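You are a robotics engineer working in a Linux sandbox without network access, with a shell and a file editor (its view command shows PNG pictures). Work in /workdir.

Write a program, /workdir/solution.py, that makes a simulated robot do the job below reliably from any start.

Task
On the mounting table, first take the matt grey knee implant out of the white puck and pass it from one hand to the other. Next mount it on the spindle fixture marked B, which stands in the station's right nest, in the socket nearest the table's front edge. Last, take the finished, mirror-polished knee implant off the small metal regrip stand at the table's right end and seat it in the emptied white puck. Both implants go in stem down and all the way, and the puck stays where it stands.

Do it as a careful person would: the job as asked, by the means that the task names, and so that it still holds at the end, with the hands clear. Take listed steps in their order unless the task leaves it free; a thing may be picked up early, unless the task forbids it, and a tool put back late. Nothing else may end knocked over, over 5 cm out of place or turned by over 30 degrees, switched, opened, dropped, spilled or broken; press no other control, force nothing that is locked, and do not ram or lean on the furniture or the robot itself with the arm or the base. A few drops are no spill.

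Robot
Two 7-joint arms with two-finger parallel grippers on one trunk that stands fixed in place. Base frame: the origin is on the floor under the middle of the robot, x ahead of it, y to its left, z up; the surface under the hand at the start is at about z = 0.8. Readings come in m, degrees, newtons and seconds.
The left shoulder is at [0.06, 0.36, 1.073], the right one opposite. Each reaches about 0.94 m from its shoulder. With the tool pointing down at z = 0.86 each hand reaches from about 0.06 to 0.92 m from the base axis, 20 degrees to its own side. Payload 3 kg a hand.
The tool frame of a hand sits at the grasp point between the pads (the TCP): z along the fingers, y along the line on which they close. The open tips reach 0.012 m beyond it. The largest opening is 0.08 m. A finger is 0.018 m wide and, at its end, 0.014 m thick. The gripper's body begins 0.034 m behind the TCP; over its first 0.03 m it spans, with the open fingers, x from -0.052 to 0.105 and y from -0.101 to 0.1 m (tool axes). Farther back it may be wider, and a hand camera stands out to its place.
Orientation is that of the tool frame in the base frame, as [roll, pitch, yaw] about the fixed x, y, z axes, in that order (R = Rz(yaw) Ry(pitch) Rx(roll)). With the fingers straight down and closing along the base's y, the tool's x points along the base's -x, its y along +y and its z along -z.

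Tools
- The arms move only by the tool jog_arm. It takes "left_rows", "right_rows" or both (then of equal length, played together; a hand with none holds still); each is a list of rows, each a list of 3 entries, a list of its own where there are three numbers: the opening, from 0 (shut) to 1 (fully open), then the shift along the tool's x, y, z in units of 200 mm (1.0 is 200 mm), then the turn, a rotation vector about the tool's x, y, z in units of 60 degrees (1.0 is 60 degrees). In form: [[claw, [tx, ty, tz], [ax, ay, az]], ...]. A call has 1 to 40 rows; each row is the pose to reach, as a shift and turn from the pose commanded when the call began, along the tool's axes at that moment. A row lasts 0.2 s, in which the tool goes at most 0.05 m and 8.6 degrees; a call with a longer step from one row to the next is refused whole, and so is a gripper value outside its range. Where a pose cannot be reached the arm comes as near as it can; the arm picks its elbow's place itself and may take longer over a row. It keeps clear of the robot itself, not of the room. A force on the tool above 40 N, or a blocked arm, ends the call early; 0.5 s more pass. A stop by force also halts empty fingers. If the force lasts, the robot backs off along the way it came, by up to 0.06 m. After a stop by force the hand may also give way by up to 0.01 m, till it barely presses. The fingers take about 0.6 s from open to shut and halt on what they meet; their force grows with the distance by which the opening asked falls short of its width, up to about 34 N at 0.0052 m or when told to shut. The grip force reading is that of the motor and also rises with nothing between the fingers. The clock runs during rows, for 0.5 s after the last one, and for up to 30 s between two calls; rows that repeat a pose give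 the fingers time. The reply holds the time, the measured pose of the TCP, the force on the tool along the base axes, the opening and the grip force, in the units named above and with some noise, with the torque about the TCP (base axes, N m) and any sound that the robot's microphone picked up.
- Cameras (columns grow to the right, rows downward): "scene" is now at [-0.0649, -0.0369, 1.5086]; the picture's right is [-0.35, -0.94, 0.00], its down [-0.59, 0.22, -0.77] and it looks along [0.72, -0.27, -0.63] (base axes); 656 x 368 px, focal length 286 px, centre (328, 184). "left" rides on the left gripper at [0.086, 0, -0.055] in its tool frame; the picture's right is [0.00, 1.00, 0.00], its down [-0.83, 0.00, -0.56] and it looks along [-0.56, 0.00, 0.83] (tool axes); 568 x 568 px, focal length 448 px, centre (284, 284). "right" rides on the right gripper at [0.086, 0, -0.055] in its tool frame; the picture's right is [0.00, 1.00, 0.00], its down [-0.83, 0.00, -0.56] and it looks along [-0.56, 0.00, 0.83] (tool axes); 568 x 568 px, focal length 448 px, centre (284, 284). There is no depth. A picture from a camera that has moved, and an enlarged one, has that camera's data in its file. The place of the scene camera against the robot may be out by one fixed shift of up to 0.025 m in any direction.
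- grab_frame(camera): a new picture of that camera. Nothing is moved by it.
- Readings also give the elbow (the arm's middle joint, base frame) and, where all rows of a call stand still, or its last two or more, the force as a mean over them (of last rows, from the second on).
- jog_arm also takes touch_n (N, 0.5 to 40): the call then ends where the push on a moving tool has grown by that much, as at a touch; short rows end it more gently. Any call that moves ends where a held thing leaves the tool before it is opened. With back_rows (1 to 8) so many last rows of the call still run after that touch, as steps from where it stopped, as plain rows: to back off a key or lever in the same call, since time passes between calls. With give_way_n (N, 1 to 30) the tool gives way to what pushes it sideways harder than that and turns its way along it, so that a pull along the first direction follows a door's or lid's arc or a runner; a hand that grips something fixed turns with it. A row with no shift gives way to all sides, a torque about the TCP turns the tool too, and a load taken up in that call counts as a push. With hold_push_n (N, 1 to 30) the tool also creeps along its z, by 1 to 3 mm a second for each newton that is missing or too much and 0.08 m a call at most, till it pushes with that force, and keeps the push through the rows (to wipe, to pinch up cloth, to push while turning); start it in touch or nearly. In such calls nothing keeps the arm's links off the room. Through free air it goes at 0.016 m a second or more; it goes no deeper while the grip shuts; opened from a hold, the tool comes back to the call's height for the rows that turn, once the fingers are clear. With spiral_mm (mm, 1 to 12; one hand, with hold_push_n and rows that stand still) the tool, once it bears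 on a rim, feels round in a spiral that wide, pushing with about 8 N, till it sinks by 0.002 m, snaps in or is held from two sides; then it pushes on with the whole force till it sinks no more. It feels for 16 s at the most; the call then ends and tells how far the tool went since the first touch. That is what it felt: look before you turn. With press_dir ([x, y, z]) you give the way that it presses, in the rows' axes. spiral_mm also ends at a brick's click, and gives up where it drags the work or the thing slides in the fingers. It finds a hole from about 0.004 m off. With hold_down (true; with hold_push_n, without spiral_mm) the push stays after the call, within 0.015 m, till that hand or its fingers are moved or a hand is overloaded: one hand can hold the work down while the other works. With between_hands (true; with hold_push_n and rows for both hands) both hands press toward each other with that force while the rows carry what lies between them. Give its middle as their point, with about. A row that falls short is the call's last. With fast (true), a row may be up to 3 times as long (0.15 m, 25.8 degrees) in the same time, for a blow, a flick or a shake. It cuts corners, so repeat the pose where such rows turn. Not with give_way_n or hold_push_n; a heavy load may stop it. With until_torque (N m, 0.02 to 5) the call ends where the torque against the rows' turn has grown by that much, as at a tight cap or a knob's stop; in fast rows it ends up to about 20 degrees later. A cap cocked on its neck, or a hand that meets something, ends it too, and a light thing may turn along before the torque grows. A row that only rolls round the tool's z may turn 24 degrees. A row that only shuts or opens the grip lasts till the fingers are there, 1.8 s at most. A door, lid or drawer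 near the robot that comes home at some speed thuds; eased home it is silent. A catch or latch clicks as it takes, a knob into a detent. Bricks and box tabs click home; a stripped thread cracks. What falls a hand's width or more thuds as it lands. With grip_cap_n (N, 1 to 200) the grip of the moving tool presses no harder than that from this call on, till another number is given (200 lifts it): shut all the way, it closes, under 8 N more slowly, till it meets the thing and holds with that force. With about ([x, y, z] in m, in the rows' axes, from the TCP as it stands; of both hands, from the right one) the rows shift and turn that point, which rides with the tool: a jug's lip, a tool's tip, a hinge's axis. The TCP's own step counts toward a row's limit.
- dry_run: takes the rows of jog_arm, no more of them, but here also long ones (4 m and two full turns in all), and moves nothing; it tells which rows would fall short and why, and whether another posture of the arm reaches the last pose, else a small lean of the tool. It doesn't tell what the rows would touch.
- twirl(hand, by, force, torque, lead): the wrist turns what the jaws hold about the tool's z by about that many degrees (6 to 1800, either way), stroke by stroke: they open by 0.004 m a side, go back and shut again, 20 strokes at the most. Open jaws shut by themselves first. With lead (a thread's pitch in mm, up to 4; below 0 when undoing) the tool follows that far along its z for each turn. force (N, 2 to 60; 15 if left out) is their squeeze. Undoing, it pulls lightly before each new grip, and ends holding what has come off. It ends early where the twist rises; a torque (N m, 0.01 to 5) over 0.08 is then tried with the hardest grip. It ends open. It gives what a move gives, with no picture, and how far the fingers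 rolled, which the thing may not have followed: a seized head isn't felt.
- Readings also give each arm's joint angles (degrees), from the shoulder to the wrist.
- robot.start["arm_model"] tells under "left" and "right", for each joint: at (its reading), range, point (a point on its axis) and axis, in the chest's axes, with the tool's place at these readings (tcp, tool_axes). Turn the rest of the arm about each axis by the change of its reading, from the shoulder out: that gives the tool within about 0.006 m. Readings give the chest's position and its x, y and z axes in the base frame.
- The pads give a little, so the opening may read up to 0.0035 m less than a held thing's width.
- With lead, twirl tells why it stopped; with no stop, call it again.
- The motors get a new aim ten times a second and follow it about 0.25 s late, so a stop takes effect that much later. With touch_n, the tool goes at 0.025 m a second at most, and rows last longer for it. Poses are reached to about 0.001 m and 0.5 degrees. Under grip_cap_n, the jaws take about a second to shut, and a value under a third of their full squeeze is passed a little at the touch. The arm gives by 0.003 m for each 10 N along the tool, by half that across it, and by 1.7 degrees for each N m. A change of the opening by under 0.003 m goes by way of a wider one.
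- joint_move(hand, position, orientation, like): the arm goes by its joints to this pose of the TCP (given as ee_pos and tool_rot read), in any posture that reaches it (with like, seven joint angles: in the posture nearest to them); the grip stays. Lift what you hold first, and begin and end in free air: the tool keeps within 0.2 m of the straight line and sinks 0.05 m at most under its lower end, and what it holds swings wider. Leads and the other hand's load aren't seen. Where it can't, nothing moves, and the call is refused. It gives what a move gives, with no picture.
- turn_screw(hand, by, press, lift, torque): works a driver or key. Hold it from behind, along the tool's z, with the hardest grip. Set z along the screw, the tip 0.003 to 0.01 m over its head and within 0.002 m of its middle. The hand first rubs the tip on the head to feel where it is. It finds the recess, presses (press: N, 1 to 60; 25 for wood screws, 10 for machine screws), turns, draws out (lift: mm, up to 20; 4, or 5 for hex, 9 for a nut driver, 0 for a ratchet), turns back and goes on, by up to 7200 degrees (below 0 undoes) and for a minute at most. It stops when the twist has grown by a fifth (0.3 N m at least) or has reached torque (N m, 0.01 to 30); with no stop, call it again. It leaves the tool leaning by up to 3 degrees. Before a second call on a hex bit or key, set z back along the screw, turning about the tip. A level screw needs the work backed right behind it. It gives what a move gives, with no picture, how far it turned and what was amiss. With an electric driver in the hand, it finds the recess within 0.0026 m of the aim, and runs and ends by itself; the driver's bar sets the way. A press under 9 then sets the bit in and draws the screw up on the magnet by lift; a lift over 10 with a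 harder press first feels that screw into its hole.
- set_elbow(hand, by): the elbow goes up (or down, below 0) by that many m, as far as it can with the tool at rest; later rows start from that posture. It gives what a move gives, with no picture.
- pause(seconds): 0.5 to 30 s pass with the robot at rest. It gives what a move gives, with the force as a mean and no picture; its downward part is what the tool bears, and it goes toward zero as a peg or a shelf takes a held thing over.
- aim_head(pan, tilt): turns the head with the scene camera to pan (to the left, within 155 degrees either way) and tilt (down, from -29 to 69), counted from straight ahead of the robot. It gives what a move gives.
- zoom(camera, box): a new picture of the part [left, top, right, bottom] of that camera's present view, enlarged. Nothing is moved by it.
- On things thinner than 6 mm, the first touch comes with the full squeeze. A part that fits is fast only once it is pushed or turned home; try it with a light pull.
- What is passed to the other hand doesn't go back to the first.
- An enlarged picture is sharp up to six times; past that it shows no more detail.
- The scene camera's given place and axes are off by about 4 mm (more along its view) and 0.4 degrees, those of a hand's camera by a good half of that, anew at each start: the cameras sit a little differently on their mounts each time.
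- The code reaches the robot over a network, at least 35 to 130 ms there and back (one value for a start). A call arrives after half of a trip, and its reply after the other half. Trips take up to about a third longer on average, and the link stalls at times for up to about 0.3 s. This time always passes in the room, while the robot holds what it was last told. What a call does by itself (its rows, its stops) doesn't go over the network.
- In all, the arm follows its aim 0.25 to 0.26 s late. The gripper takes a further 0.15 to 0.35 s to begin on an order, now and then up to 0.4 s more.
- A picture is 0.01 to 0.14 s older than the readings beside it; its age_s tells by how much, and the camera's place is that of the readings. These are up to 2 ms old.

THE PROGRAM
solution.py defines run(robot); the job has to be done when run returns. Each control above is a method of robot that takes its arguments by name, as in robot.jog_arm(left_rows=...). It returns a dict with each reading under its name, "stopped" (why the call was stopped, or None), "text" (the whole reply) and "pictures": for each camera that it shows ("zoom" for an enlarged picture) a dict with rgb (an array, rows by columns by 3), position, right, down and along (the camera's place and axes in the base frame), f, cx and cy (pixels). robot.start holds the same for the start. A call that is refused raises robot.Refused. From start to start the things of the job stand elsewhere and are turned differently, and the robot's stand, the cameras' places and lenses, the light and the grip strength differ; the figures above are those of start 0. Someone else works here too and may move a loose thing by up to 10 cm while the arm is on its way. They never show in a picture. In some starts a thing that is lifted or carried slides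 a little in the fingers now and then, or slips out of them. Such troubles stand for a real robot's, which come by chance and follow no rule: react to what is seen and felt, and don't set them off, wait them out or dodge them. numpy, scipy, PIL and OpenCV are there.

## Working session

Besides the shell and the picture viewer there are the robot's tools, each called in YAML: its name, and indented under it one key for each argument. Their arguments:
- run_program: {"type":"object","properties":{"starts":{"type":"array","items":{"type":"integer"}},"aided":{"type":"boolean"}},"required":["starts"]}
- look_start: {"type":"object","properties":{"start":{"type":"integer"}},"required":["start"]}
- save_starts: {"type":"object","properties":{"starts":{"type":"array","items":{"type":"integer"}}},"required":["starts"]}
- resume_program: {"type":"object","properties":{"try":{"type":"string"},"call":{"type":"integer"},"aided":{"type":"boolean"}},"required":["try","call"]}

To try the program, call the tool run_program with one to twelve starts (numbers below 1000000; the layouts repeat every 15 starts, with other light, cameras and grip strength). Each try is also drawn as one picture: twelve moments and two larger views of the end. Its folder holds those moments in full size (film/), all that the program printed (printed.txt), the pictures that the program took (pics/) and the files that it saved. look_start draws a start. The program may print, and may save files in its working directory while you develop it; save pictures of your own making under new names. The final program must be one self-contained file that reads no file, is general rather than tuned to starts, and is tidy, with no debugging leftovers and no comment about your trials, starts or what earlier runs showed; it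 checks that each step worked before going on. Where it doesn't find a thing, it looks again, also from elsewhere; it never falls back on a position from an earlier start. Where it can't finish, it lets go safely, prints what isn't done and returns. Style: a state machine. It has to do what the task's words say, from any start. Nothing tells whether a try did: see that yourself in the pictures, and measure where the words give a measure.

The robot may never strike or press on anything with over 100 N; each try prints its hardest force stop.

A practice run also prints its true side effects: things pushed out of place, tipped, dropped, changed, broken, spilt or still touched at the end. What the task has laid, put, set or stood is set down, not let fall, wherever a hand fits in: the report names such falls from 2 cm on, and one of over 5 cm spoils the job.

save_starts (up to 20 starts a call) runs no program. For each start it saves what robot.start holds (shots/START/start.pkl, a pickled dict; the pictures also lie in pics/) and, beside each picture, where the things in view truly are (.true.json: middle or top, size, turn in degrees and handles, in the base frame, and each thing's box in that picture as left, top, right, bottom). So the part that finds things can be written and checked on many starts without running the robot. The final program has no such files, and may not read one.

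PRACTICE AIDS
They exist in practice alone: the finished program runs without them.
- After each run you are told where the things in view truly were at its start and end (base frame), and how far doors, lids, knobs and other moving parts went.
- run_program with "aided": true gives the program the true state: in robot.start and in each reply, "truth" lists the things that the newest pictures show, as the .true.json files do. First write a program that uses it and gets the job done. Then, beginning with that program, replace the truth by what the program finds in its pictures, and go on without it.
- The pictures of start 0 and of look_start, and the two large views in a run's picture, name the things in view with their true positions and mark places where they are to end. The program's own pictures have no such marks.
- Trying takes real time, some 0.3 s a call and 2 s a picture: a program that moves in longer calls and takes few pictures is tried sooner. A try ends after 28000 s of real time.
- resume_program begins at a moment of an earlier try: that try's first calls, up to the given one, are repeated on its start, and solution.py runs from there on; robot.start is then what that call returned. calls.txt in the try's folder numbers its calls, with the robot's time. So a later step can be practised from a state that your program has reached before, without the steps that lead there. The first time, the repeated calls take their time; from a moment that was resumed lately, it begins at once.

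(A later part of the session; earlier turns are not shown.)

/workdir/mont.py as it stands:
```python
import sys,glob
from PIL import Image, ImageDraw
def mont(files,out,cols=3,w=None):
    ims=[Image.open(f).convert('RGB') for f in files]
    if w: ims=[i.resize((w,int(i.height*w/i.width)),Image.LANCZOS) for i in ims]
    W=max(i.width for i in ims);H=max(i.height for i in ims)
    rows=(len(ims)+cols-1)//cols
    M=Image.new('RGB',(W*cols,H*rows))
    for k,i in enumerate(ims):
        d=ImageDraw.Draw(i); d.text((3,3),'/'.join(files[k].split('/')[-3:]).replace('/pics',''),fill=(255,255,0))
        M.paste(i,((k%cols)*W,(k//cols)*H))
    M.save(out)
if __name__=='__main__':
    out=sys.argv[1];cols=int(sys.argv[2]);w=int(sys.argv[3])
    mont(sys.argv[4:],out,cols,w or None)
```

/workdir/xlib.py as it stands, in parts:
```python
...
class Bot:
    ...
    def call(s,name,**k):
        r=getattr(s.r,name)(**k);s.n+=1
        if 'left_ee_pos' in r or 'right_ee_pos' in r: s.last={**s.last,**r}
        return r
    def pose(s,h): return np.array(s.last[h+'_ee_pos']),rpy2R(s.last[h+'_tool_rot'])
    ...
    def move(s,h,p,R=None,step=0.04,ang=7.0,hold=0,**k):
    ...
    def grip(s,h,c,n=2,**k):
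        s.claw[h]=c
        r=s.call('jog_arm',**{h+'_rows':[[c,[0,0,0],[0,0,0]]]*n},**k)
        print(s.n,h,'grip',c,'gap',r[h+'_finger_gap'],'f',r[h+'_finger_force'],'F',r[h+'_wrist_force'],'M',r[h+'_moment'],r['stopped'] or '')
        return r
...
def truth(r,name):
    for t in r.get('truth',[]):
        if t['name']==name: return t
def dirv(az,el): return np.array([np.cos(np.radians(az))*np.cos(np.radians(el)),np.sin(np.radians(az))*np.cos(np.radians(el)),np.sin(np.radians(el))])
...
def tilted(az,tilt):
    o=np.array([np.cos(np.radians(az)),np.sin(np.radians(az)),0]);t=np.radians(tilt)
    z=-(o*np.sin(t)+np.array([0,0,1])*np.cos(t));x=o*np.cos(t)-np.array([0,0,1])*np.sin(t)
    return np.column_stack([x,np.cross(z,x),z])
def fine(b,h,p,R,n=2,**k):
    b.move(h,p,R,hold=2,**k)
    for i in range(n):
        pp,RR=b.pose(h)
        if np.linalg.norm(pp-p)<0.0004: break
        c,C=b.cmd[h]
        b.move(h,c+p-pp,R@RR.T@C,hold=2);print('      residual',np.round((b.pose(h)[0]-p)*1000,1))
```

```bash
cd /workdir && ls && cat xlib.py && ls runs/013_start0/pics && python3 mont.py tmp/a.png 4 500 runs/013_start0/pics/*_zoom.png
```

```text
kin_test.py
mont.py
pics
runs
shots
solution.py
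start0
tmp
util.py
x1.py
x2.py
xlib.py
import numpy as np, cv2, pickle, time
from scipy.spatial.transform import Rotation as Rot
np.set_printoptions(precision=4,suppress=True,linewidth=160)
def unit(v):
    v=np.asarray(v,float); return v/np.linalg.norm(v)
def rpy2R(r): return Rot.from_euler('xyz',r,degrees=True).as_matrix()
def R2rpy(R):
    import warnings
    with warnings.catch_warnings():
        warnings.simplefilter('ignore')
        return Rot.from_matrix(R).as_euler('xyz',degrees=True)
def rot(axis,deg): return Rot.from_rotvec(unit(axis)*np.radians(deg)).as_matrix()
def frame(z,y):
    z=unit(z);y=np.asarray(y,float);y=unit(y-(y@z)*z);return np.column_stack([np.cross(y,z),y,z])
CAM_P=np.array([0.0856,0,-0.0547])
CAM_R=np.array([[0,1,0],[-0.8273,0,-0.5618],[-0.5618,0,0.8273]]).T
def cam_pose(eye,target,right):
    a=unit(np.array(target)-eye); r=np.asarray(right,float); r=unit(r-(r@a)*a); d=np.cross(a,r)
    R=np.column_stack([r,d,a])@CAM_R.T
    R=Rot.from_matrix(R).as_matrix()
    return np.array(eye)-R@CAM_P,R
class Arm:
    def __init__(s,start,hand):
        m=start['arm_model'][hand]
        s.at=np.array(m['at']);s.rng=np.array(m['range'])
        C=np.array(start['chest axes']).T;c=np.array(start['chest position'])
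        s.pt=np.array(m['point'])@C.T+c;s.ax=np.array([unit(a) for a in m['axis']])@C.T
        s.tcp=C@np.array(m['tcp'])+c;s.R0=Rot.from_matrix(C@np.array(m['tool_axes']).T).as_matrix()
    def fk(s,q):
        R=np.eye(3);t=np.zeros(3);P=[];A=[]
        for i in range(7):
            P.append(R@s.pt[i]+t);A.append(R@s.ax[i])
            a=s.ax[i];th=np.radians(q[i]-s.at[i]);K=np.array([[0,-a[2],a[1]],[a[2],0,-a[0]],[-a[1],a[0],0]])
            Ri=np.eye(3)+np.sin(th)*K+(1-np.cos(th))*K@K
            t=R@(s.pt[i]-Ri@s.pt[i])+t;R=R@Ri
        return R@s.tcp+t,R@s.R0,np.array(P),np.array(A)
    def ik(s,p,R,q0,it=80,margin=3,pull=0.0):
        q=np.array(q0,float);mid=s.rng.mean(1);half=(s.rng[:,1]-s.rng[:,0])/2
        for k in range(it):
            pp,RR,P,A=s.fk(q)
            e=np.r_[p-pp,0.3*Rot.from_matrix(R@RR.T).as_rotvec()]
            if np.linalg.norm(e)<1e-4 and (pull==0 or k>it//2): break
            J=np.vstack([np.cross(A,pp-P).T,0.3*A.T])
            Ji=J.T@np.linalg.inv(J@J.T+1e-4*np.eye(6))
            dq=np.degrees(Ji@e)
            if pull and k<=it//2: dq+=(np.eye(7)-Ji@J)@(-pull*((q-mid)/half)**5)
            dq*=min(1,15/max(1e-9,np.abs(dq).max()))
            q=np.clip(q+dq,s.rng[:,0]+margin,s.rng[:,1]-margin)
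        return q,np.linalg.norm(e)
class Bot:
    def __init__(s,robot):
        s.r=robot;s.last=robot.start;s.claw={h:(1.0 if robot.start[h+'_finger_gap']>0.078 else 0.0) for h in('left','right')}
        s.n=0;s.cmd={h:s.pose(h) for h in('left','right')}
    def call(s,name,**k):
        r=getattr(s.r,name)(**k);s.n+=1
        if 'left_ee_pos' in r or 'right_ee_pos' in r: s.last={**s.last,**r}
        return r
    def pose(s,h): return np.array(s.last[h+'_ee_pos']),rpy2R(s.last[h+'_tool_rot'])
    def rows(s,h,way,step=0.04,ang=7.0):
        p0,R0=s.cmd[h];rows=[];pa,Ra=p0,R0
        for p,R in way:
            R=Ra if R is None else R
            rv=Rot.from_matrix(Ra.T@R).as_rotvec()
            n=int(max(1,np.ceil(np.linalg.norm(p-pa)/step),np.ceil(np.degrees(np.linalg.norm(rv))/ang)))
            for i in range(1,n+1):
                pi=pa+(p-pa)*i/n;Ri=Ra@Rot.from_rotvec(rv*i/n).as_matrix()
                rows.append([s.claw[h],(R0.T@(pi-p0)/0.2).tolist(),(np.degrees(Rot.from_matrix(R0.T@Ri).as_rotvec())/60).tolist()])
            pa,Ra=np.array(p),R
        return rows
    def move(s,h,p,R=None,step=0.04,ang=7.0,hold=0,**k):
        p=np.array(p,float)
        while True:
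            rows=s.rows(h,[(p,R)],step,ang);more=len(rows)>40-hold
            rows=rows[:40-hold];rows+=[rows[-1]]*hold
            r=s.call('jog_arm',**{h+'_rows':rows},**k)
            p0,R0=s.cmd[h];l=rows[-1]
            s.cmd[h]=s.pose(h) if r['stopped'] else (p0+R0@np.array(l[1])*0.2,R0@Rot.from_rotvec(np.radians(np.array(l[2])*60)).as_matrix())
            if r['stopped'] or not more:break
        pp,RR=s.pose(h)
        print(s.n,h,'move',p,'err',np.round((pp-p)*1000,1),'ang',0 if R is None else round(np.degrees(Rot.from_matrix(RR.T@R).magnitude()),1),'F',r[h+'_wrist_force'],'q',r[h+'_joint angles'],r['stopped'] or '')
        return r
    def jmove(s,h,p,R,like=None):
        k={} if like is None else {'like':[float(x) for x in like]}
        try: r=s.call('joint_move',hand=h,position=[float(x) for x in p],orientation=[float(x) for x in R2rpy(R)],**k)
        except s.r.Refused as e:
            print('REFUSED',e);return None
        pp,RR=s.pose(h);s.cmd[h]=(np.array(p),R)
        print(s.n,h,'jmove',p,'err',np.round((pp-p)*1000,1),'q',r[h+'_joint angles'],r['stopped'] or '')
        return r
    def grip(s,h,c,n=2,**k):
        s.claw[h]=c
        r=s.call('jog_arm',**{h+'_rows':[[c,[0,0,0],[0,0,0]]]*n},**k)
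        print(s.n,h,'grip',c,'gap',r[h+'_finger_gap'],'f',r[h+'_finger_force'],'F',r[h+'_wrist_force'],'M',r[h+'_moment'],r['stopped'] or '')
        return r
    def pic(s,cam): return s.call('grab_frame',camera=cam)['pictures'][cam]
    def zoom(s,cam,box): return s.call('zoom',camera=cam,box=[float(b) for b in box])['pictures']['zoom']
    def zoom_at(s,cam,p,P,size):
        d=np.array(P)-p['position'];z=d@p['along'];u=p['cx']+p['f']*(d@p['right'])/z;v=p['cy']+p['f']*(d@p['down'])/z
        H,W=p['rgb'].shape[:2];hh=min(p['f']*size/z/2,H/2);hw=hh*W/H
        u=np.clip(u,hw,W-hw);v=np.clip(v,hh,H-hh)
        return s.zoom(cam,[u-hw,v-hh,u+hw,v+hh])
def truth(r,name):
    for t in r.get('truth',[]):
        if t['name']==name: return t
def dirv(az,el): return np.array([np.cos(np.radians(az))*np.cos(np.radians(el)),np.sin(np.radians(az))*np.cos(np.radians(el)),np.sin(np.radians(el))])
def view(b,h,M,az,el,d,sgn,size,joint=False):
    dv=dirv(az,el);right=sgn*np.cross([0,0,1],dv)
    p,R=cam_pose(M+d*dv,M,right)
    if joint:
        if b.jmove(h,p,R) is None: return
    b.move(h,p,R,hold=2)
    pic=b.pic(h)
    if size: b.zoom_at(h,pic,M,size)
    return pic
def tilted(az,tilt):
    o=np.array([np.cos(np.radians(az)),np.sin(np.radians(az)),0]);t=np.radians(tilt)
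    z=-(o*np.sin(t)+np.array([0,0,1])*np.cos(t));x=o*np.cos(t)-np.array([0,0,1])*np.sin(t)
    return np.column_stack([x,np.cross(z,x),z])
def fine(b,h,p,R,n=2,**k):
    b.move(h,p,R,hold=2,**k)
    for i in range(n):
        pp,RR=b.pose(h)
        if np.linalg.norm(pp-p)<0.0004: break
        c,C=b.cmd[h]
        b.move(h,c+p-pp,R@RR.T@C,hold=2);print('      residual',np.round((b.pose(h)[0]-p)*1000,1))
000_left.json
000_left.png
000_right.json
000_right.png
000_scene.json
000_scene.png
001_zoom.json
001_zoom.png
006_left.json
006_left.png
007_zoom.json
007_zoom.png
009_left.json
009_left.png
010_zoom.json
010_zoom.png
014_left.json
014_left.png
015_zoom.json
015_zoom.png
```

```bash
cd /workdir && cat x2.py && cat x1.py && cat util.py
```

```text
MATT,POL='matt knee implant','polished knee implant'
class TB(Bot):
    held=None;seen=None
    def call(s,name,**k):
        r=Bot.call(s,name,**k)
        if s.seen is None: s.seen={}
        for t in r.get('truth',[]):
            key=t['name']
            if key in (MATT,POL,'carrier puck','white puck socket','fixture B socket 1'):
                c=np.array(t.get('centre',t.get('top')))
                old=s.seen.get(key)
                if old is not None and not (s.held and s.held[1]==key) and np.linalg.norm(c-np.array(old.get('centre',old.get('top'))))>0.004: print('   ## MOVED',s.n,name,r.get('clock'),old,'->',t)
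                s.seen[key]=t
        if s.held:
            h,nm=s.held;t=truth(r,nm)
            if t:
                p,R=s.pose(h);rel=R.T@(np.array(t['centre'])-p)*1000
                if s.rel is not None and np.linalg.norm(rel-s.rel)>1.5: print('   ## SLID',s.n,name,r.get('clock'),h,np.round(s.rel,1),'->',np.round(rel,1),'tilt',t['tilt'],'gap',s.last[h+'_finger_gap'],t['centre'])
                s.rel=rel
        if 'heard' in r: print('   ## heard',r['heard'])
        return r
    def hold(s,h,nm): s.held=(h,nm) if h else None;s.rel=None
class Abort(Exception): pass
def chk(b,h):
    if b.last[h+'_finger_gap']<0.05:
        b.call('pause',seconds=2);print('LOST',b.seen);b.pic('scene');raise Abort()
def foot(t): return np.array(t['centre'])-[0,0,0.039]
def insert(b,h,nm,sock):
    for i in range(3):
        b.call('pause',seconds=0.5);chk(b,h)
        S=np.array(b.seen[sock]['top']);e=S+[0,0,0.031]-foot(b.seen[nm])
        if np.linalg.norm(e)<0.0011:break
        c,C=b.cmd[h];b.move(h,c+e,C,step=0.01,hold=1)
    c,C=b.cmd[h];z0=b.pose(h)[0][2]
    r=b.move(h,c-[0,0,0.036],C,step=0.003,touch_n=4);chk(b,h)
    d=z0-b.pose(h)[0][2];print('sunk',d,b.seen[nm])
    if d<0.02:
        c,C=b.cmd[h]
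        r=b.call('jog_arm',**{h+'_rows':[[0,[0,0,0],[0,0,0]]]*3},hold_push_n=8,spiral_mm=4,press_dir=(C.T@[0,0,-1.]).tolist());b.cmd[h]=b.pose(h)
        print('SPIRAL',r['stopped'],r['text'].split('\n')[-1],z0-b.pose(h)[0][2],b.seen[nm],r[h+'_wrist_force'])
        c,C=b.cmd[h];r=b.move(h,c-[0,0,0.03],C,step=0.003,touch_n=4)
        d=z0-b.pose(h)[0][2];print('sunk',d,b.seen[nm])
        if d<0.02: raise Abort()
    b.hold(None,None);b.grip(h,1.0,1)
    c,C=b.cmd[h];b.move(h,c-0.08*C[:,2],C,step=0.02)
def pick(b,nm,off,zz):
    for i in range(3):
        t=b.seen[nm];az=t['yaw']-90;M=foot(t)
        if off==0:
            if abs((az-180+180)%360-180)>100: az+=180
        D=tilted(az,0);o=dirv(az,0)
        b.move('right',M+off*o+[0,0,0.13],D,hold=2);b.pic('right')
        if np.linalg.norm(foot(b.seen[nm])-M)<0.003:break
    b.move('right',M+off*o+[0,0,zz],D,step=0.02,hold=2)
    b.grip('right',0.0,1);b.hold('right',nm)
    b.move('right',M+off*o+[0,0,zz+0.05],D,step=0.006);chk(b,'right')
    return M
def job(b):
    b.pic('scene')
    b.move('left',[0.42,0.2,1.2])
    M=pick(b,MATT,0.021,0.060)
    S=np.array(b.seen['fixture B socket 1']['top'])
    H=np.array([S[0]-0.25,S[1]-0.11,0.92]);az=100;o=dirv(az,0)
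    b.move('right',H-0.021*o+[0,0,0.06],tilted(az+180,0),hold=2);chk(b,'right')
    R=tilted(az,70);G=H+0.022*o+[0,0,0.056]
    b.move('left',G-0.08*R[:,2],R,hold=1);chk(b,'right')
    G=foot(b.seen[MATT])+0.022*o+[0,0,0.056]
    b.move('left',G,R,step=0.02,hold=2);chk(b,'right')
    b.grip('left',0.0,1);b.hold('left',MATT);b.grip('right',1.0,1)
    c,C=b.cmd['right'];b.move('right',c+[0,0,0.06]-0.02*o,C,step=0.02);b.move('right',c+[0,-0.15,0.15],C);chk(b,'left')
    az=160;o=dirv(az,0);R=tilted(az,70)
    b.move('left',S+0.022*o+[0,0,0.056+0.04]+0.12*o,R);chk(b,'left')
    b.move('left',S+0.022*o+[0,0,0.056+0.036],R,step=0.02);chk(b,'left')
    insert(b,'left',MATT,'fixture B socket 1')
    b.move('left',[0.45,0.2,1.2],tilted(150,20))
    b.move('right',[b.seen[POL]['centre'][0]-0.1,-0.5,1.2],tilted(200,0))
    pick(b,POL,0.0,0.064)
    P=np.array(b.seen['white puck socket']['top'])
    b.move('right',[P[0],P[1]-0.05,1.13],tilted(200,0));chk(b,'right')
    P=np.array(b.seen['white puck socket']['top'])
    b.move('right',P+[0,0,0.064+0.045],tilted(200,0));chk(b,'right')
    insert(b,'right',POL,'white puck socket')
    print('DONE')
def run(robot):
    b=TB(robot)
    try: job(b)
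    except Abort: print('ABORT')
def run(robot):
    b=Bot(robot)
    b.zoom('left',[20,380,150,510])
    T=np.array([0.45,-0.15,1.15])
    b.move('left',[0.42,0.25,1.2])
    b.move('right',T,tilted(180,0),hold=2)
    view(b,'left',T+[0,-0.04,0],120,-12,0.25,-1,0.04)
    view(b,'left',T+[0,-0.04,0],100,-15,0.25,-1,0.04)
    b.move('right',T,tilted(270,0),hold=2)
    view(b,'left',T+[0.04,0,0],92,0,0.28,-1,0.04)
import json,pickle,numpy as np,cv2
from PIL import Image
def load(png):
    d=json.load(open(png[:-4]+'.json'))
    for k in ('position','right','down','along'): d[k]=np.array(d[k],float)
    d['rgb']=np.array(Image.open(png).convert('RGB'))
    return d
def proj(p,P):
    P=np.asarray(P,float)-p['position']
    z=P@p['along']
    return np.stack([p['cx']+p['f']*(P@p['right'])/z,p['cy']+p['f']*(P@p['down'])/z],-1)
def ray(p,uv):
    uv=np.asarray(uv,float)
    d=p['along']+((uv[...,0:1]-p['cx'])/p['f'])*p['right']+((uv[...,1:2]-p['cy'])/p['f'])*p['down']
    return d/np.linalg.norm(d,axis=-1,keepdims=True)
def onz(p,uv,z):
    d=ray(p,uv); t=(z-p['position'][2])/d[...,2:3]
    return p['position']+t*d
def tri(obs):
    A=np.zeros((3,3));b=np.zeros(3)
    for p,uv in obs:
        d=ray(p,uv);M=np.eye(3)-np.outer(d,d);A+=M;b+=M@p['position']
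    X=np.linalg.solve(A,b)
    return X,[np.round(proj(p,X)-uv,1) for p,uv in obs]
def ortho(p,z,x0,x1,y0,y1,res=0.001):
    xs=np.arange(x1,x0,-res);ys=np.arange(y1,y0,-res)
    X,Y=np.meshgrid(xs,ys,indexing='ij')
    uv=proj(p,np.stack([X,Y,np.full_like(X,z)],-1)).astype(np.float32)-0.5
    return cv2.remap(p['rgb'],uv[...,0],uv[...,1],cv2.INTER_LINEAR)
```

View /workdir/tmp/a.png

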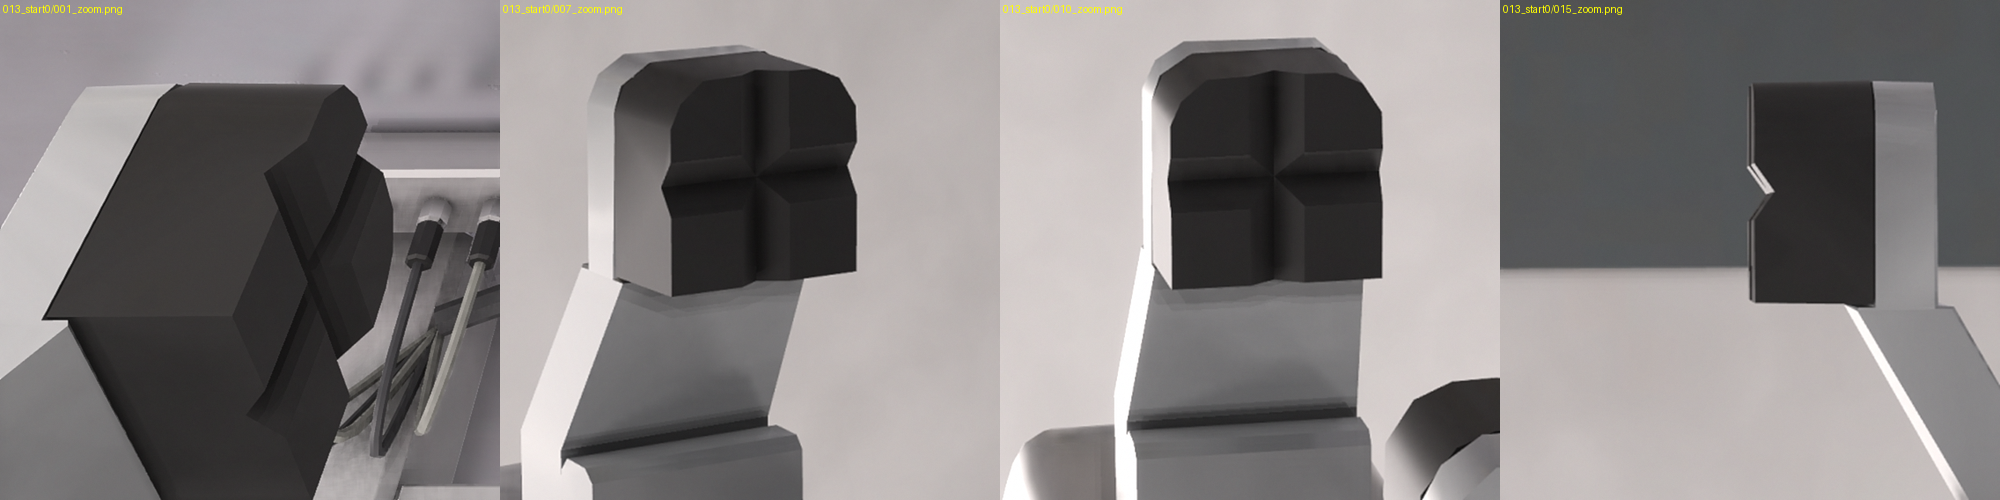

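```bash
cd /workdir && ls runs runs/005_start0/pics runs/010_start0/pics runs/011_start0/pics runs/006_start0/pics runs/008_start9/pics | tr '\n' ' ' | sed 's/[0-9_a-z]*\.json//g'
```

```text
runs: 002_start9 003_start0 004_start0 005_start0 006_start0 008_start9 009_start0 010_start0 011_start0 012_start0 012_start1 012_start10 012_start11 012_start2 012_start3 012_start4 012_start5 012_start6 012_start7 012_start8 012_start9 013_start0  runs/005_start0/pics:  000_left.png  000_right.png  000_scene.png  006_right.png  007_zoom.png  009_right.png  010_zoom.png  013_right.png  014_zoom.png  016_right.png  017_zoom.png  020_right.png  021_zoom.png  023_right.png  024_zoom.png  027_right.png  028_zoom.png  030_right.png  031_zoom.png  034_right.png  035_zoom.png  037_right.png  038_zoom.png  runs/006_start0/pics:  000_left.png  000_right.png  000_scene.png  004_right.png  005_zoom.png  007_right.png  008_zoom.png  010_right.png  011_zoom.png  014_right.png  015_zoom.png  017_right.png  018_zoom.png  021_right.png  022_zoom.png  024_right.png  025_zoom.png  028_right.png  029_zoom.png  031_right.png  032_zoom.png  036_scene.png  037_zoom.png  039_left.png  040_zoom.png  043_left.png  044_zoom.png  046_left.png  047_zoom.png  050_left.png  051_zoom.png  runs/008_start9/pics:  000_left.png  000_right.png  000_scene.png  004_right.png  005_zoom.png  007_right.png  008_zoom.png  011_right.png  012_zoom.png  014_right.png  015_zoom.png  018_right.png  019_zoom.png  022_right.png  023_zoom.png  runs/010_start0/pics:  000_left.png  000_right.png  000_scene.png  012_right.png  016_right.png  024_left.png  025_zoom.png  031_left.png  032_zoom.png  038_left.png  039_zoom.png  041_right.png  runs/011_start0/pics:  000_left.png  000_right.png  000_scene.png  020_left.png  031_left.png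  032_right.png  033_scene.png  034_zoom.png  041_left.png  047_left.png  050_right.png  051_zoom.png  053_right.png  054_zoom.png  058_right.png  059_zoom.png  060_left.png 
```

```bash
cd /workdir && for s in 0 1 2 9 11; do echo == $s; cut -c1-230 runs/012_start$s/printed.txt | head -14; done; cat runs/012_start0/calls.txt | cut -c1-200 | head -20
```

```text
== 0
2 left move [0.42 0.2  1.2 ] err [-3.2 -1.   1.1] ang 0 F [0.2, -1.0, -0.2] q [30.2, -30.6, -4.7, 129.6, -2.3, 80.8, 26.5] 
3 right move [ 0.509 -0.3    0.95 ] err [ 1.5 -0.8  0.6] ang 0.0 F [0.6, 0.0, -0.2] q [0.8, -5.2, 6.8, 144.6, 1.0, 40.7, 6.8] 
5 right move [ 0.509 -0.3    0.88 ] err [ 0.7 -0.6  0.2] ang 0.0 F [-1.3, -0.1, 0.4] q [0.7, 4.3, 6.7, 146.5, -1.0, 29.3, 8.3] 
6 right grip 0.0 gap 0.0599 f 33.8 F [-0.4, -0.4, -0.5] M [-0.01, 0.01, -0.02] 
7 right move [ 0.509 -0.3    0.93 ] err [-0.6 -0.8 -0.1] ang 0.1 F [-0.1, -1.0, -2.9] q [0.8, -2.9, 6.8, 145.7, 0.6, 37.3, 7.1] 
   ## SLID 8 jog_arm 15.4 right [-20.6  -0.2  20.9] -> [-23.6   1.3 118.4] tilt 37 gap 0.0605 [0.594, -0.116, 0.863]
   ## heard thud
8 right move [ 0.5986 -0.1407  0.98  ] err [0.4 1.2 1.3] ang 0.3 F [0.0, 0.6, 0.3] q [6.6, 11.9, 16.2, 117.6, -4.1, 50.8, -74.8] 
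   ## SLID 9 jog_arm 16.6 right [-23.6   1.3 118.4] -> [-411.1    8.1  141.5] tilt 173 gap 0.0 [0.521, 0.264, 0.839]
9 left move [ 0.5781 -0.0243  1.0034] err [-145.6  204.2  179.1] ang 93.2 F [0.6, 0.7, -0.6] q [33.4, -30.6, -6.8, 133.7, -1.8, 70.5, 21.4] stopped in row 3 (right hand): the held thing left the tool; the commanded pose is now the
   ## SLID 10 pause 19.2 right [-411.1    8.1  141.5] -> [-424.8   22.8  142.7] tilt 160 gap 0.0 [0.504, 0.275, 0.838]
LOST {'matt knee implant': {'name': 'matt knee implant', 'centre': [0.504, 0.275, 0.838], 'size': [0.06, 0.057, 0.078], 'yaw': 58.0, 'tilt': 160, 'foot_top_z': [0.792, 0.885]}, 'fixture B socket 1': {'name': 'fixture B socket 1', 
   ## SLID 11 grab_frame None right [-424.8   22.8  142.7] -> [-417.4   14.9  141.7] tilt 176 gap 0.0 [0.513, 0.269, 0.839]
ABORT
== 1
2 left move [0.42 0.2  1.2 ] err [-0.4 -0.9  0.2] ang 0 F [0.5, -0.6, 0.1] q [33.1, -30.3, -7.2, 129.3, -3.5, 80.8, 27.4] 
3 right move [ 0.444 -0.3    0.95 ] err [-0.6  0.2  1.2] ang 0.0 F [-0.6, 0.7, 0.7] q [-2.0, -16.7, 11.5, 156.4, 5.1, 40.1, 5.2] 
5 right move [ 0.444 -0.3    0.88 ] err [0.  0.2 0.1] ang 0.0 F [0.0, -0.2, -0.2] q [-2.9, -4.8, 12.3, 158.3, 2.3, 26.3, 7.3] 
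6 right grip 0.0 gap 0.0599 f 33.3 F [0.0, -0.1, 1.2] M [0.02, -0.03, -0.02] 
7 right move [ 0.444 -0.3    0.93 ] err [-0.3 -0.6 -0.1] ang 0.1 F [-0.8, -0.5, -3.3] q [-2.1, -13.5, 11.5, 157.3, 4.6, 36.1, 5.5] 
   ## SLID 8 jog_arm 15.7 right [-20.3  -0.4  20.9] -> [-192.8  -96.   141.4] tilt 138 gap 0.0002 [0.612, 0.062, 0.836]
   ## heard thud
8 right move [ 0.5486 -0.1407  0.98  ] err [-1.2 -2.1 -1.6] ang 1.1 F [-0.4, -0.1, 0.7] q [9.6, 4.5, 14.5, 127.7, -1.7, 48.2, -73.7] stopped in row 17 (right hand): the held thing left the tool; the commanded pose is now the measu
   ## SLID 9 pause 18.4 right [-192.8  -96.   141.4] -> [-204.7 -105.8  139.2] tilt 162 gap 0.0002 [0.62, 0.075, 0.838]
LOST {'matt knee implant': {'name': 'matt knee implant', 'centre': [0.62, 0.075, 0.838], 'size': [0.06, 0.057, 0.078], 'yaw': 149.0, 'tilt': 162, 'foot_top_z': [0.792, 0.884]}, 'fixture B socket 1': {'name': 'fixture B socket 1', 
ABORT
== 2
2 left move [0.42 0.2  1.2 ] err [0.  0.5 0.5] ang 0 F [0.2, 1.2, 0.6] q [29.6, -30.1, -4.5, 129.2, -2.1, 80.8, 25.9] 
3 right move [ 0.557 -0.3    0.95 ] err [ 0.2 -0.4 -1.2] ang 0.1 F [-0.1, -0.6, -0.1] q [5.7, 2.2, 1.1, 135.8, -0.1, 42.1, 6.8] 
5 right move [ 0.557 -0.3    0.88 ] err [0.  0.  0.1] ang 0.0 F [-0.7, -1.5, 0.3] q [5.7, 10.5, 1.1, 137.4, -0.4, 32.1, 7.2] 
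6 right grip 0.0 gap 0.0598 f 32.7 F [0.9, -0.1, -0.7] M [0.01, 0.0, -0.01] 
7 right move [ 0.557 -0.3    0.93 ] err [-0.2 -0.6  0. ] ang 0.1 F [0.9, 0.9, -2.8] q [5.6, 4.2, 1.2, 136.5, -0.1, 39.4, 6.9] 
   ## SLID 8 jog_arm 16.4 right [-21.2  -0.4  21. ] -> [-415.2  199.7  905.7] tilt 73 gap 0.0 [0.281, 0.233, 0.074]
   ## heard thud, thud
8 right move [ 0.5486 -0.1407  0.98  ] err [-0.7 -0.1  0.4] ang 0.3 F [0.3, 0.3, -0.2] q [11.7, 4.3, 12.6, 127.7, -1.3, 47.9, -75.1] stopped in row 17 (right hand): the held thing left the tool; the commanded pose is now the measu
   ## SLID 9 pause 19.0 right [-415.2  199.7  905.7] -> [-648.7  198.4  949.7] tilt 90 gap 0.0 [0.241, 0.463, 0.03]
   ## heard thud
LOST {'matt knee implant': {'name': 'matt knee implant', 'centre': [0.241, 0.463, 0.03], 'size': [0.06, 0.057, 0.078], 'yaw': 64.0, 'tilt': 90, 'foot_top_z': [0.0, 0.06]}, 'fixture B socket 1': {'name': 'fixture B socket 1', 'top'
ABORT
== 9
2 left move [0.42 0.2  1.2 ] err [ 2.1  0.9 -0.3] ang 0 F [-0.5, -0.6, 0.2] q [39.5, -30.5, -12.5, 129.1, -6.2, 81.0, 29.6] 
3 right move [ 0.39 -0.3   0.95] err [-0.9  0.8 -1.7] ang 0.0 F [0.1, 0.0, 0.2] q [6.5, -26.4, 4.5, 165.6, 3.1, 40.7, 8.3] 
5 right move [ 0.39 -0.3   0.88] err [-1.   0.3  0.3] ang 0.0 F [-0.6, -0.4, -0.3] q [6.1, -13.2, 5.1, 167.9, 2.7, 25.2, 8.6] 
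6 right grip 0.0 gap 0.0599 f 36.8 F [0.6, -0.5, -0.3] M [0.06, 0.02, 0.0] 
7 right move [ 0.39 -0.3   0.93] err [-0.3  0.7  0.4] ang 0.2 F [0.4, 0.2, -2.2] q [6.5, -23.2, 4.6, 166.4, 3.2, 37.0, 8.2] 
   ## MOVED 8 jog_arm 13.5 {'name': 'white puck socket', 'top': [0.411, -0.3, 0.82], 'size': [0.014, 0.014], 'yaw': -90.0} -> {'name': 'white puck socket', 'top': [0.409, -0.294, 0.82], 'size': [0.014, 0.014], 'yaw': -92.0}
   ## MOVED 8 jog_arm 13.5 {'name': 'carrier puck', 'centre': [0.411, -0.3, 0.823], 'size': [0.092, 0.092, 0.046], 'yaw': -90.0, 'tilt': 0, 'foot_top_z': [0.8, 0.846]} -> {'name': 'carrier puck', 'centre': [0.409, -0.294, 0.823], 
   ## SLID 8 jog_arm 13.5 right [-21.4   0.3  21.3] -> [  13.1 -191.7  116.6] tilt 166 gap 0.0002 [0.579, -0.358, 0.839]
8 right move [ 0.4986 -0.1407  0.98  ] err [-55.2 -80.9 -24.8] ang 51.2 F [0.9, 0.6, 0.3] q [17.6, -13.6, 2.3, 152.9, 0.6, 40.7, -29.4] stopped in row 9 (right hand): the held thing left the tool; the commanded pose is now the mea
   ## SLID 9 pause 16.1 right [  13.1 -191.7  116.6] -> [   8.1 -185.5  116. ] tilt 179 gap 0.0002 [0.577, -0.351, 0.839]
LOST {'matt knee implant': {'name': 'matt knee implant', 'centre': [0.577, -0.351, 0.839], 'size': [0.06, 0.057, 0.078], 'yaw': -170.0, 'tilt': 179, 'foot_top_z': [0.8, 0.878]}, 'fixture B socket 1': {'name': 'fixture B socket 1',
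   ## SLID 10 grab_frame None right [   8.1 -185.5  116. ] -> [   9.7 -188.2  116. ] tilt 174 gap 0.0002 [0.578, -0.354, 0.839]
ABORT
== 11
2 left move [0.42 0.2  1.2 ] err [ 1.3 -0.4 -0.1] ang 0 F [0.6, -0.2, 0.0] q [31.1, -29.9, -5.6, 129.1, -2.8, 80.7, 26.7] 
3 right move [ 0.433 -0.3    0.95 ] err [-1.6  0.5 -1.1] ang 0.0 F [-0.3, -0.9, -0.2] q [-7.9, -19.0, 18.4, 158.4, 9.2, 40.1, 2.5] 
5 right move [ 0.433 -0.3    0.88 ] err [-0.6  0.4 -0.2] ang 0.0 F [-0.6, 0.3, 0.1] q [-9.6, -6.7, 20.0, 160.4, 5.3, 26.0, 5.5] 
6 right grip 0.0 gap 0.0597 f 30.5 F [0.9, 0.7, -0.2] M [-0.02, 0.02, 0.01] 
   ## heard thud
7 right move [ 0.433 -0.3    0.93 ] err [0.1 0.5 0.3] ang 0.0 F [0.4, 0.8, 0.6] q [-7.9, -15.8, 18.5, 159.0, 8.4, 36.3, 3.1] 
   ## SLID 8 pause 15.0 right [-213.9   16.5   85.3] -> [-265.1 -106.5   94.7] tilt 136 gap 0.0004 [0.698, -0.406, 0.836]
LOST {'matt knee implant': {'name': 'matt knee implant', 'centre': [0.698, -0.406, 0.836], 'size': [0.06, 0.057, 0.078], 'yaw': 153.0, 'tilt': 136, 'foot_top_z': [0.788, 0.884]}, 'fixture B socket 1': {'name': 'fixture B socket 1'
   ## SLID 9 grab_frame None right [-265.1 -106.5   94.7] -> [-262.1 -111.5   96.7] tilt 126 gap 0.0004 [0.695, -0.411, 0.834]
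ABORT
1 0.1 s grab_frame
2 2.2 s jog_arm
3 5.0 s jog_arm
4 5.2 s grab_frame
5 7.0 s jog_arm
6 8.8 s jog_arm
7 11.4 s jog_arm
8 15.4 s jog_arm
9 16.6 s jog_arm
10 19.2 s pause
11 19.4 s grab_frame
```

```bash
cd /workdir && python3 mont.py tmp/a.png 3 640 runs/010_start0/pics/025_zoom.png runs/010_start0/pics/032_zoom.png runs/010_start0/pics/039_zoom.png runs/010_start0/pics/016_right.png runs/011_start0/pics/051_zoom.png runs/011_start0/pics/047_left.png
```

```text
(no output)
```

View /workdir/tmp/a.png

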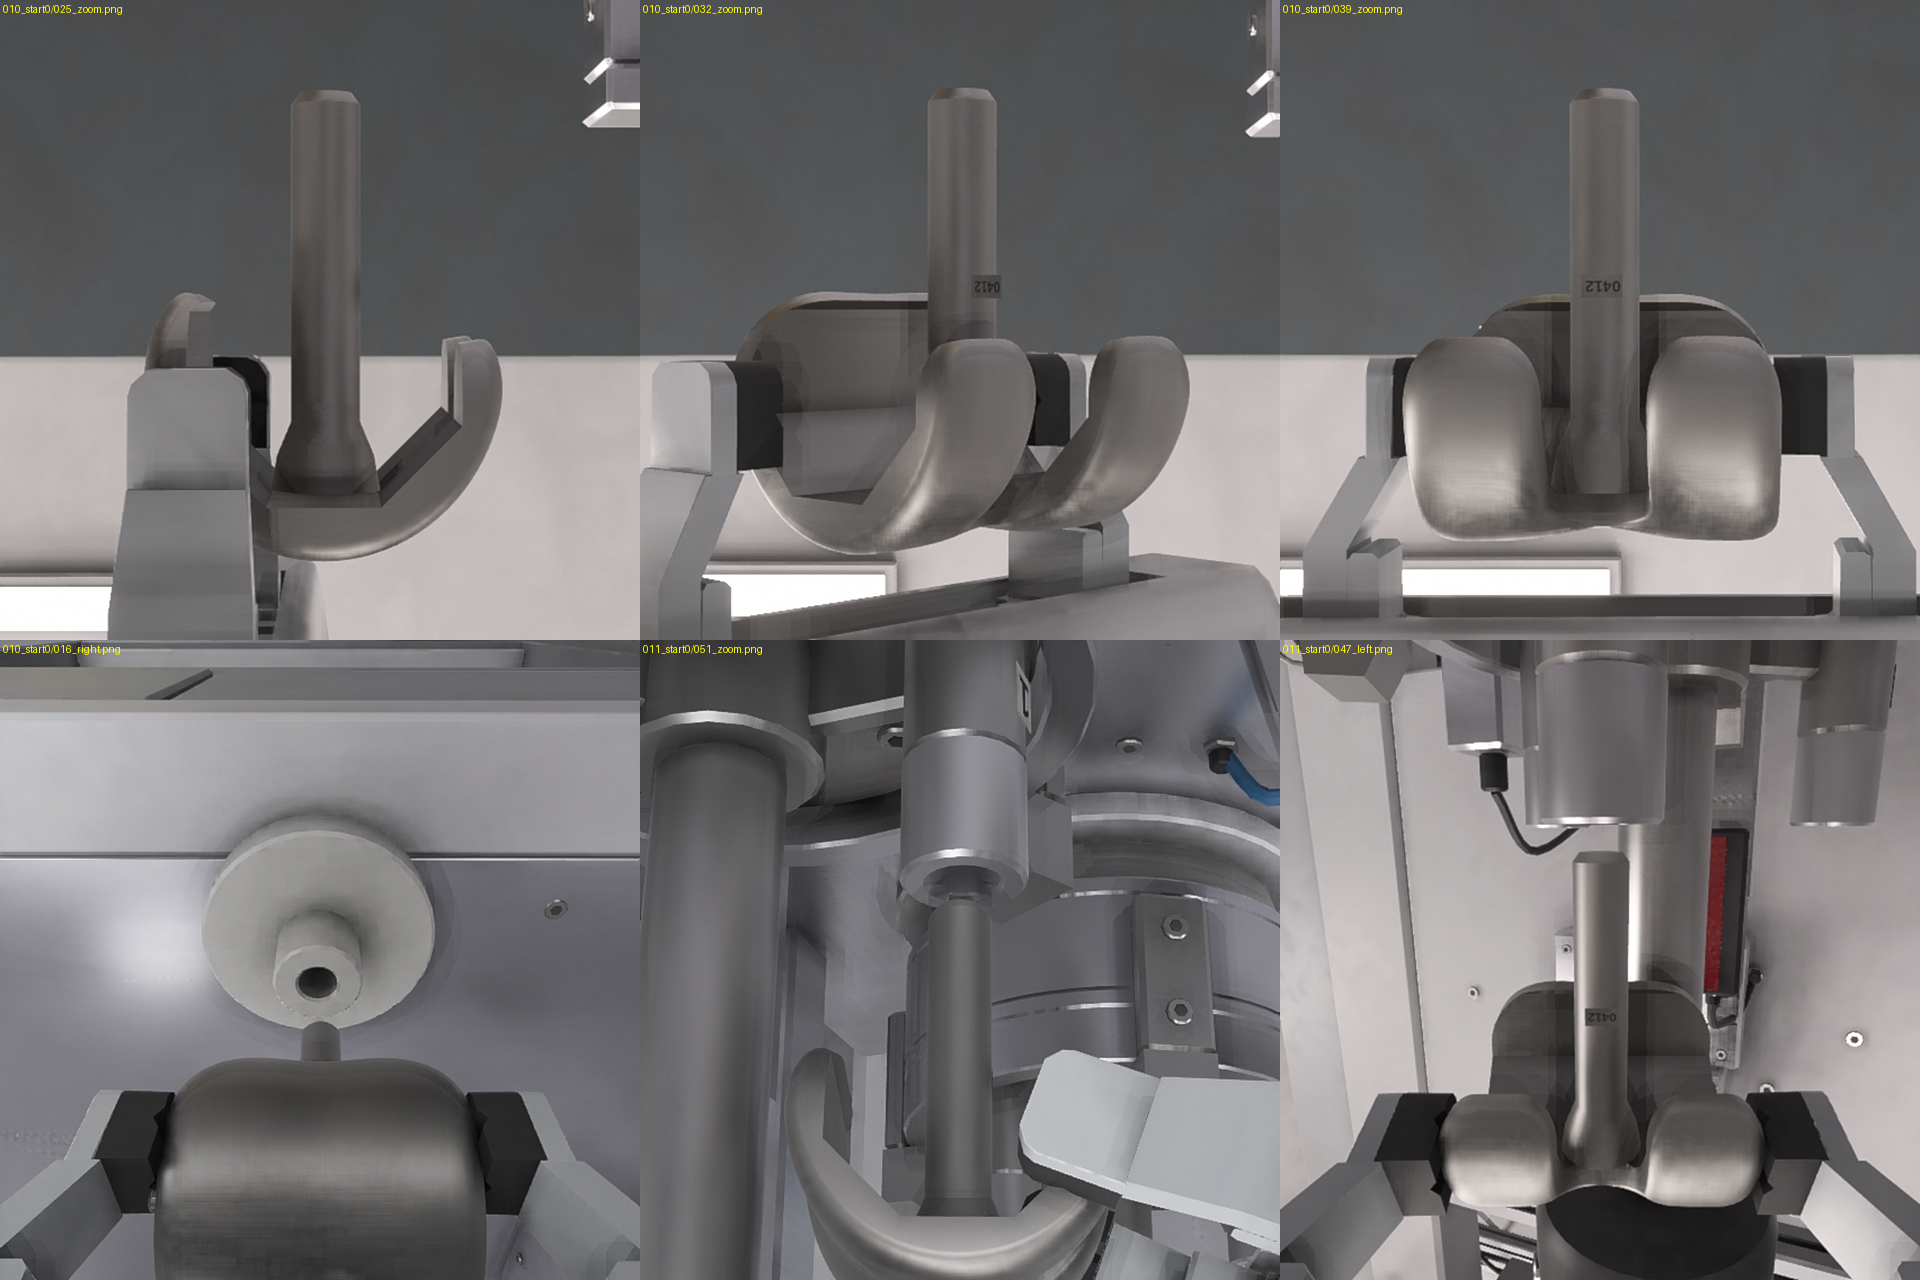

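```bash
cd /workdir && cat > x3.py <<'EOF'
import builtins
LOG=open('log.txt','w')
def print(*a,**k): builtins.print(*a,file=LOG,flush=True)
MATT,POL='matt knee implant','polished knee implant'
def run(robot):
    b=Bot(robot)
    b.move('right',[0.6,-0.6,1.25],tilted(200,0));r=b.call('grab_frame',camera='right')
    t=truth(r,POL);out=[]
    for zz in (0.088,0.084,0.080,0.074,0.068,0.064,0.060,0.056,0.052):
        row=[]
        for y in (-0.038,-0.034,-0.030,-0.026,-0.022,-0.018,-0.012,-0.006,0,0.006,0.012,0.018,0.022,0.026,0.030,0.034,0.038):
            az=t['yaw']-90;M=np.array(t['centre'])-[0,0,0.039];o=dirv(az,0);D=tilted(az,0)
            b.claw['right']=0.95
            fine(b,'right',M-y*o+[0,0,zz],D,n=1)
            r=b.grip('right',0.046/0.08,2,grip_cap_n=3)
            g=r['right_finger_gap'];t2=truth(r,POL) or t
            p=b.pose('right')[0]-M
            out.append((-(p@o),p[2],g,t2['tilt'],t2['yaw']))
            r=b.grip('right',0.95,1);t=truth(r,POL) or t
            row.append('%4.1f'%(g*1000))
        builtins.print(zz,' '.join(row),t['yaw'],t['tilt'])
    np.save('map.npy',np.array(out))
EOF
cat xlib.py x3.py > solution.py
```

```text
(no output)
```

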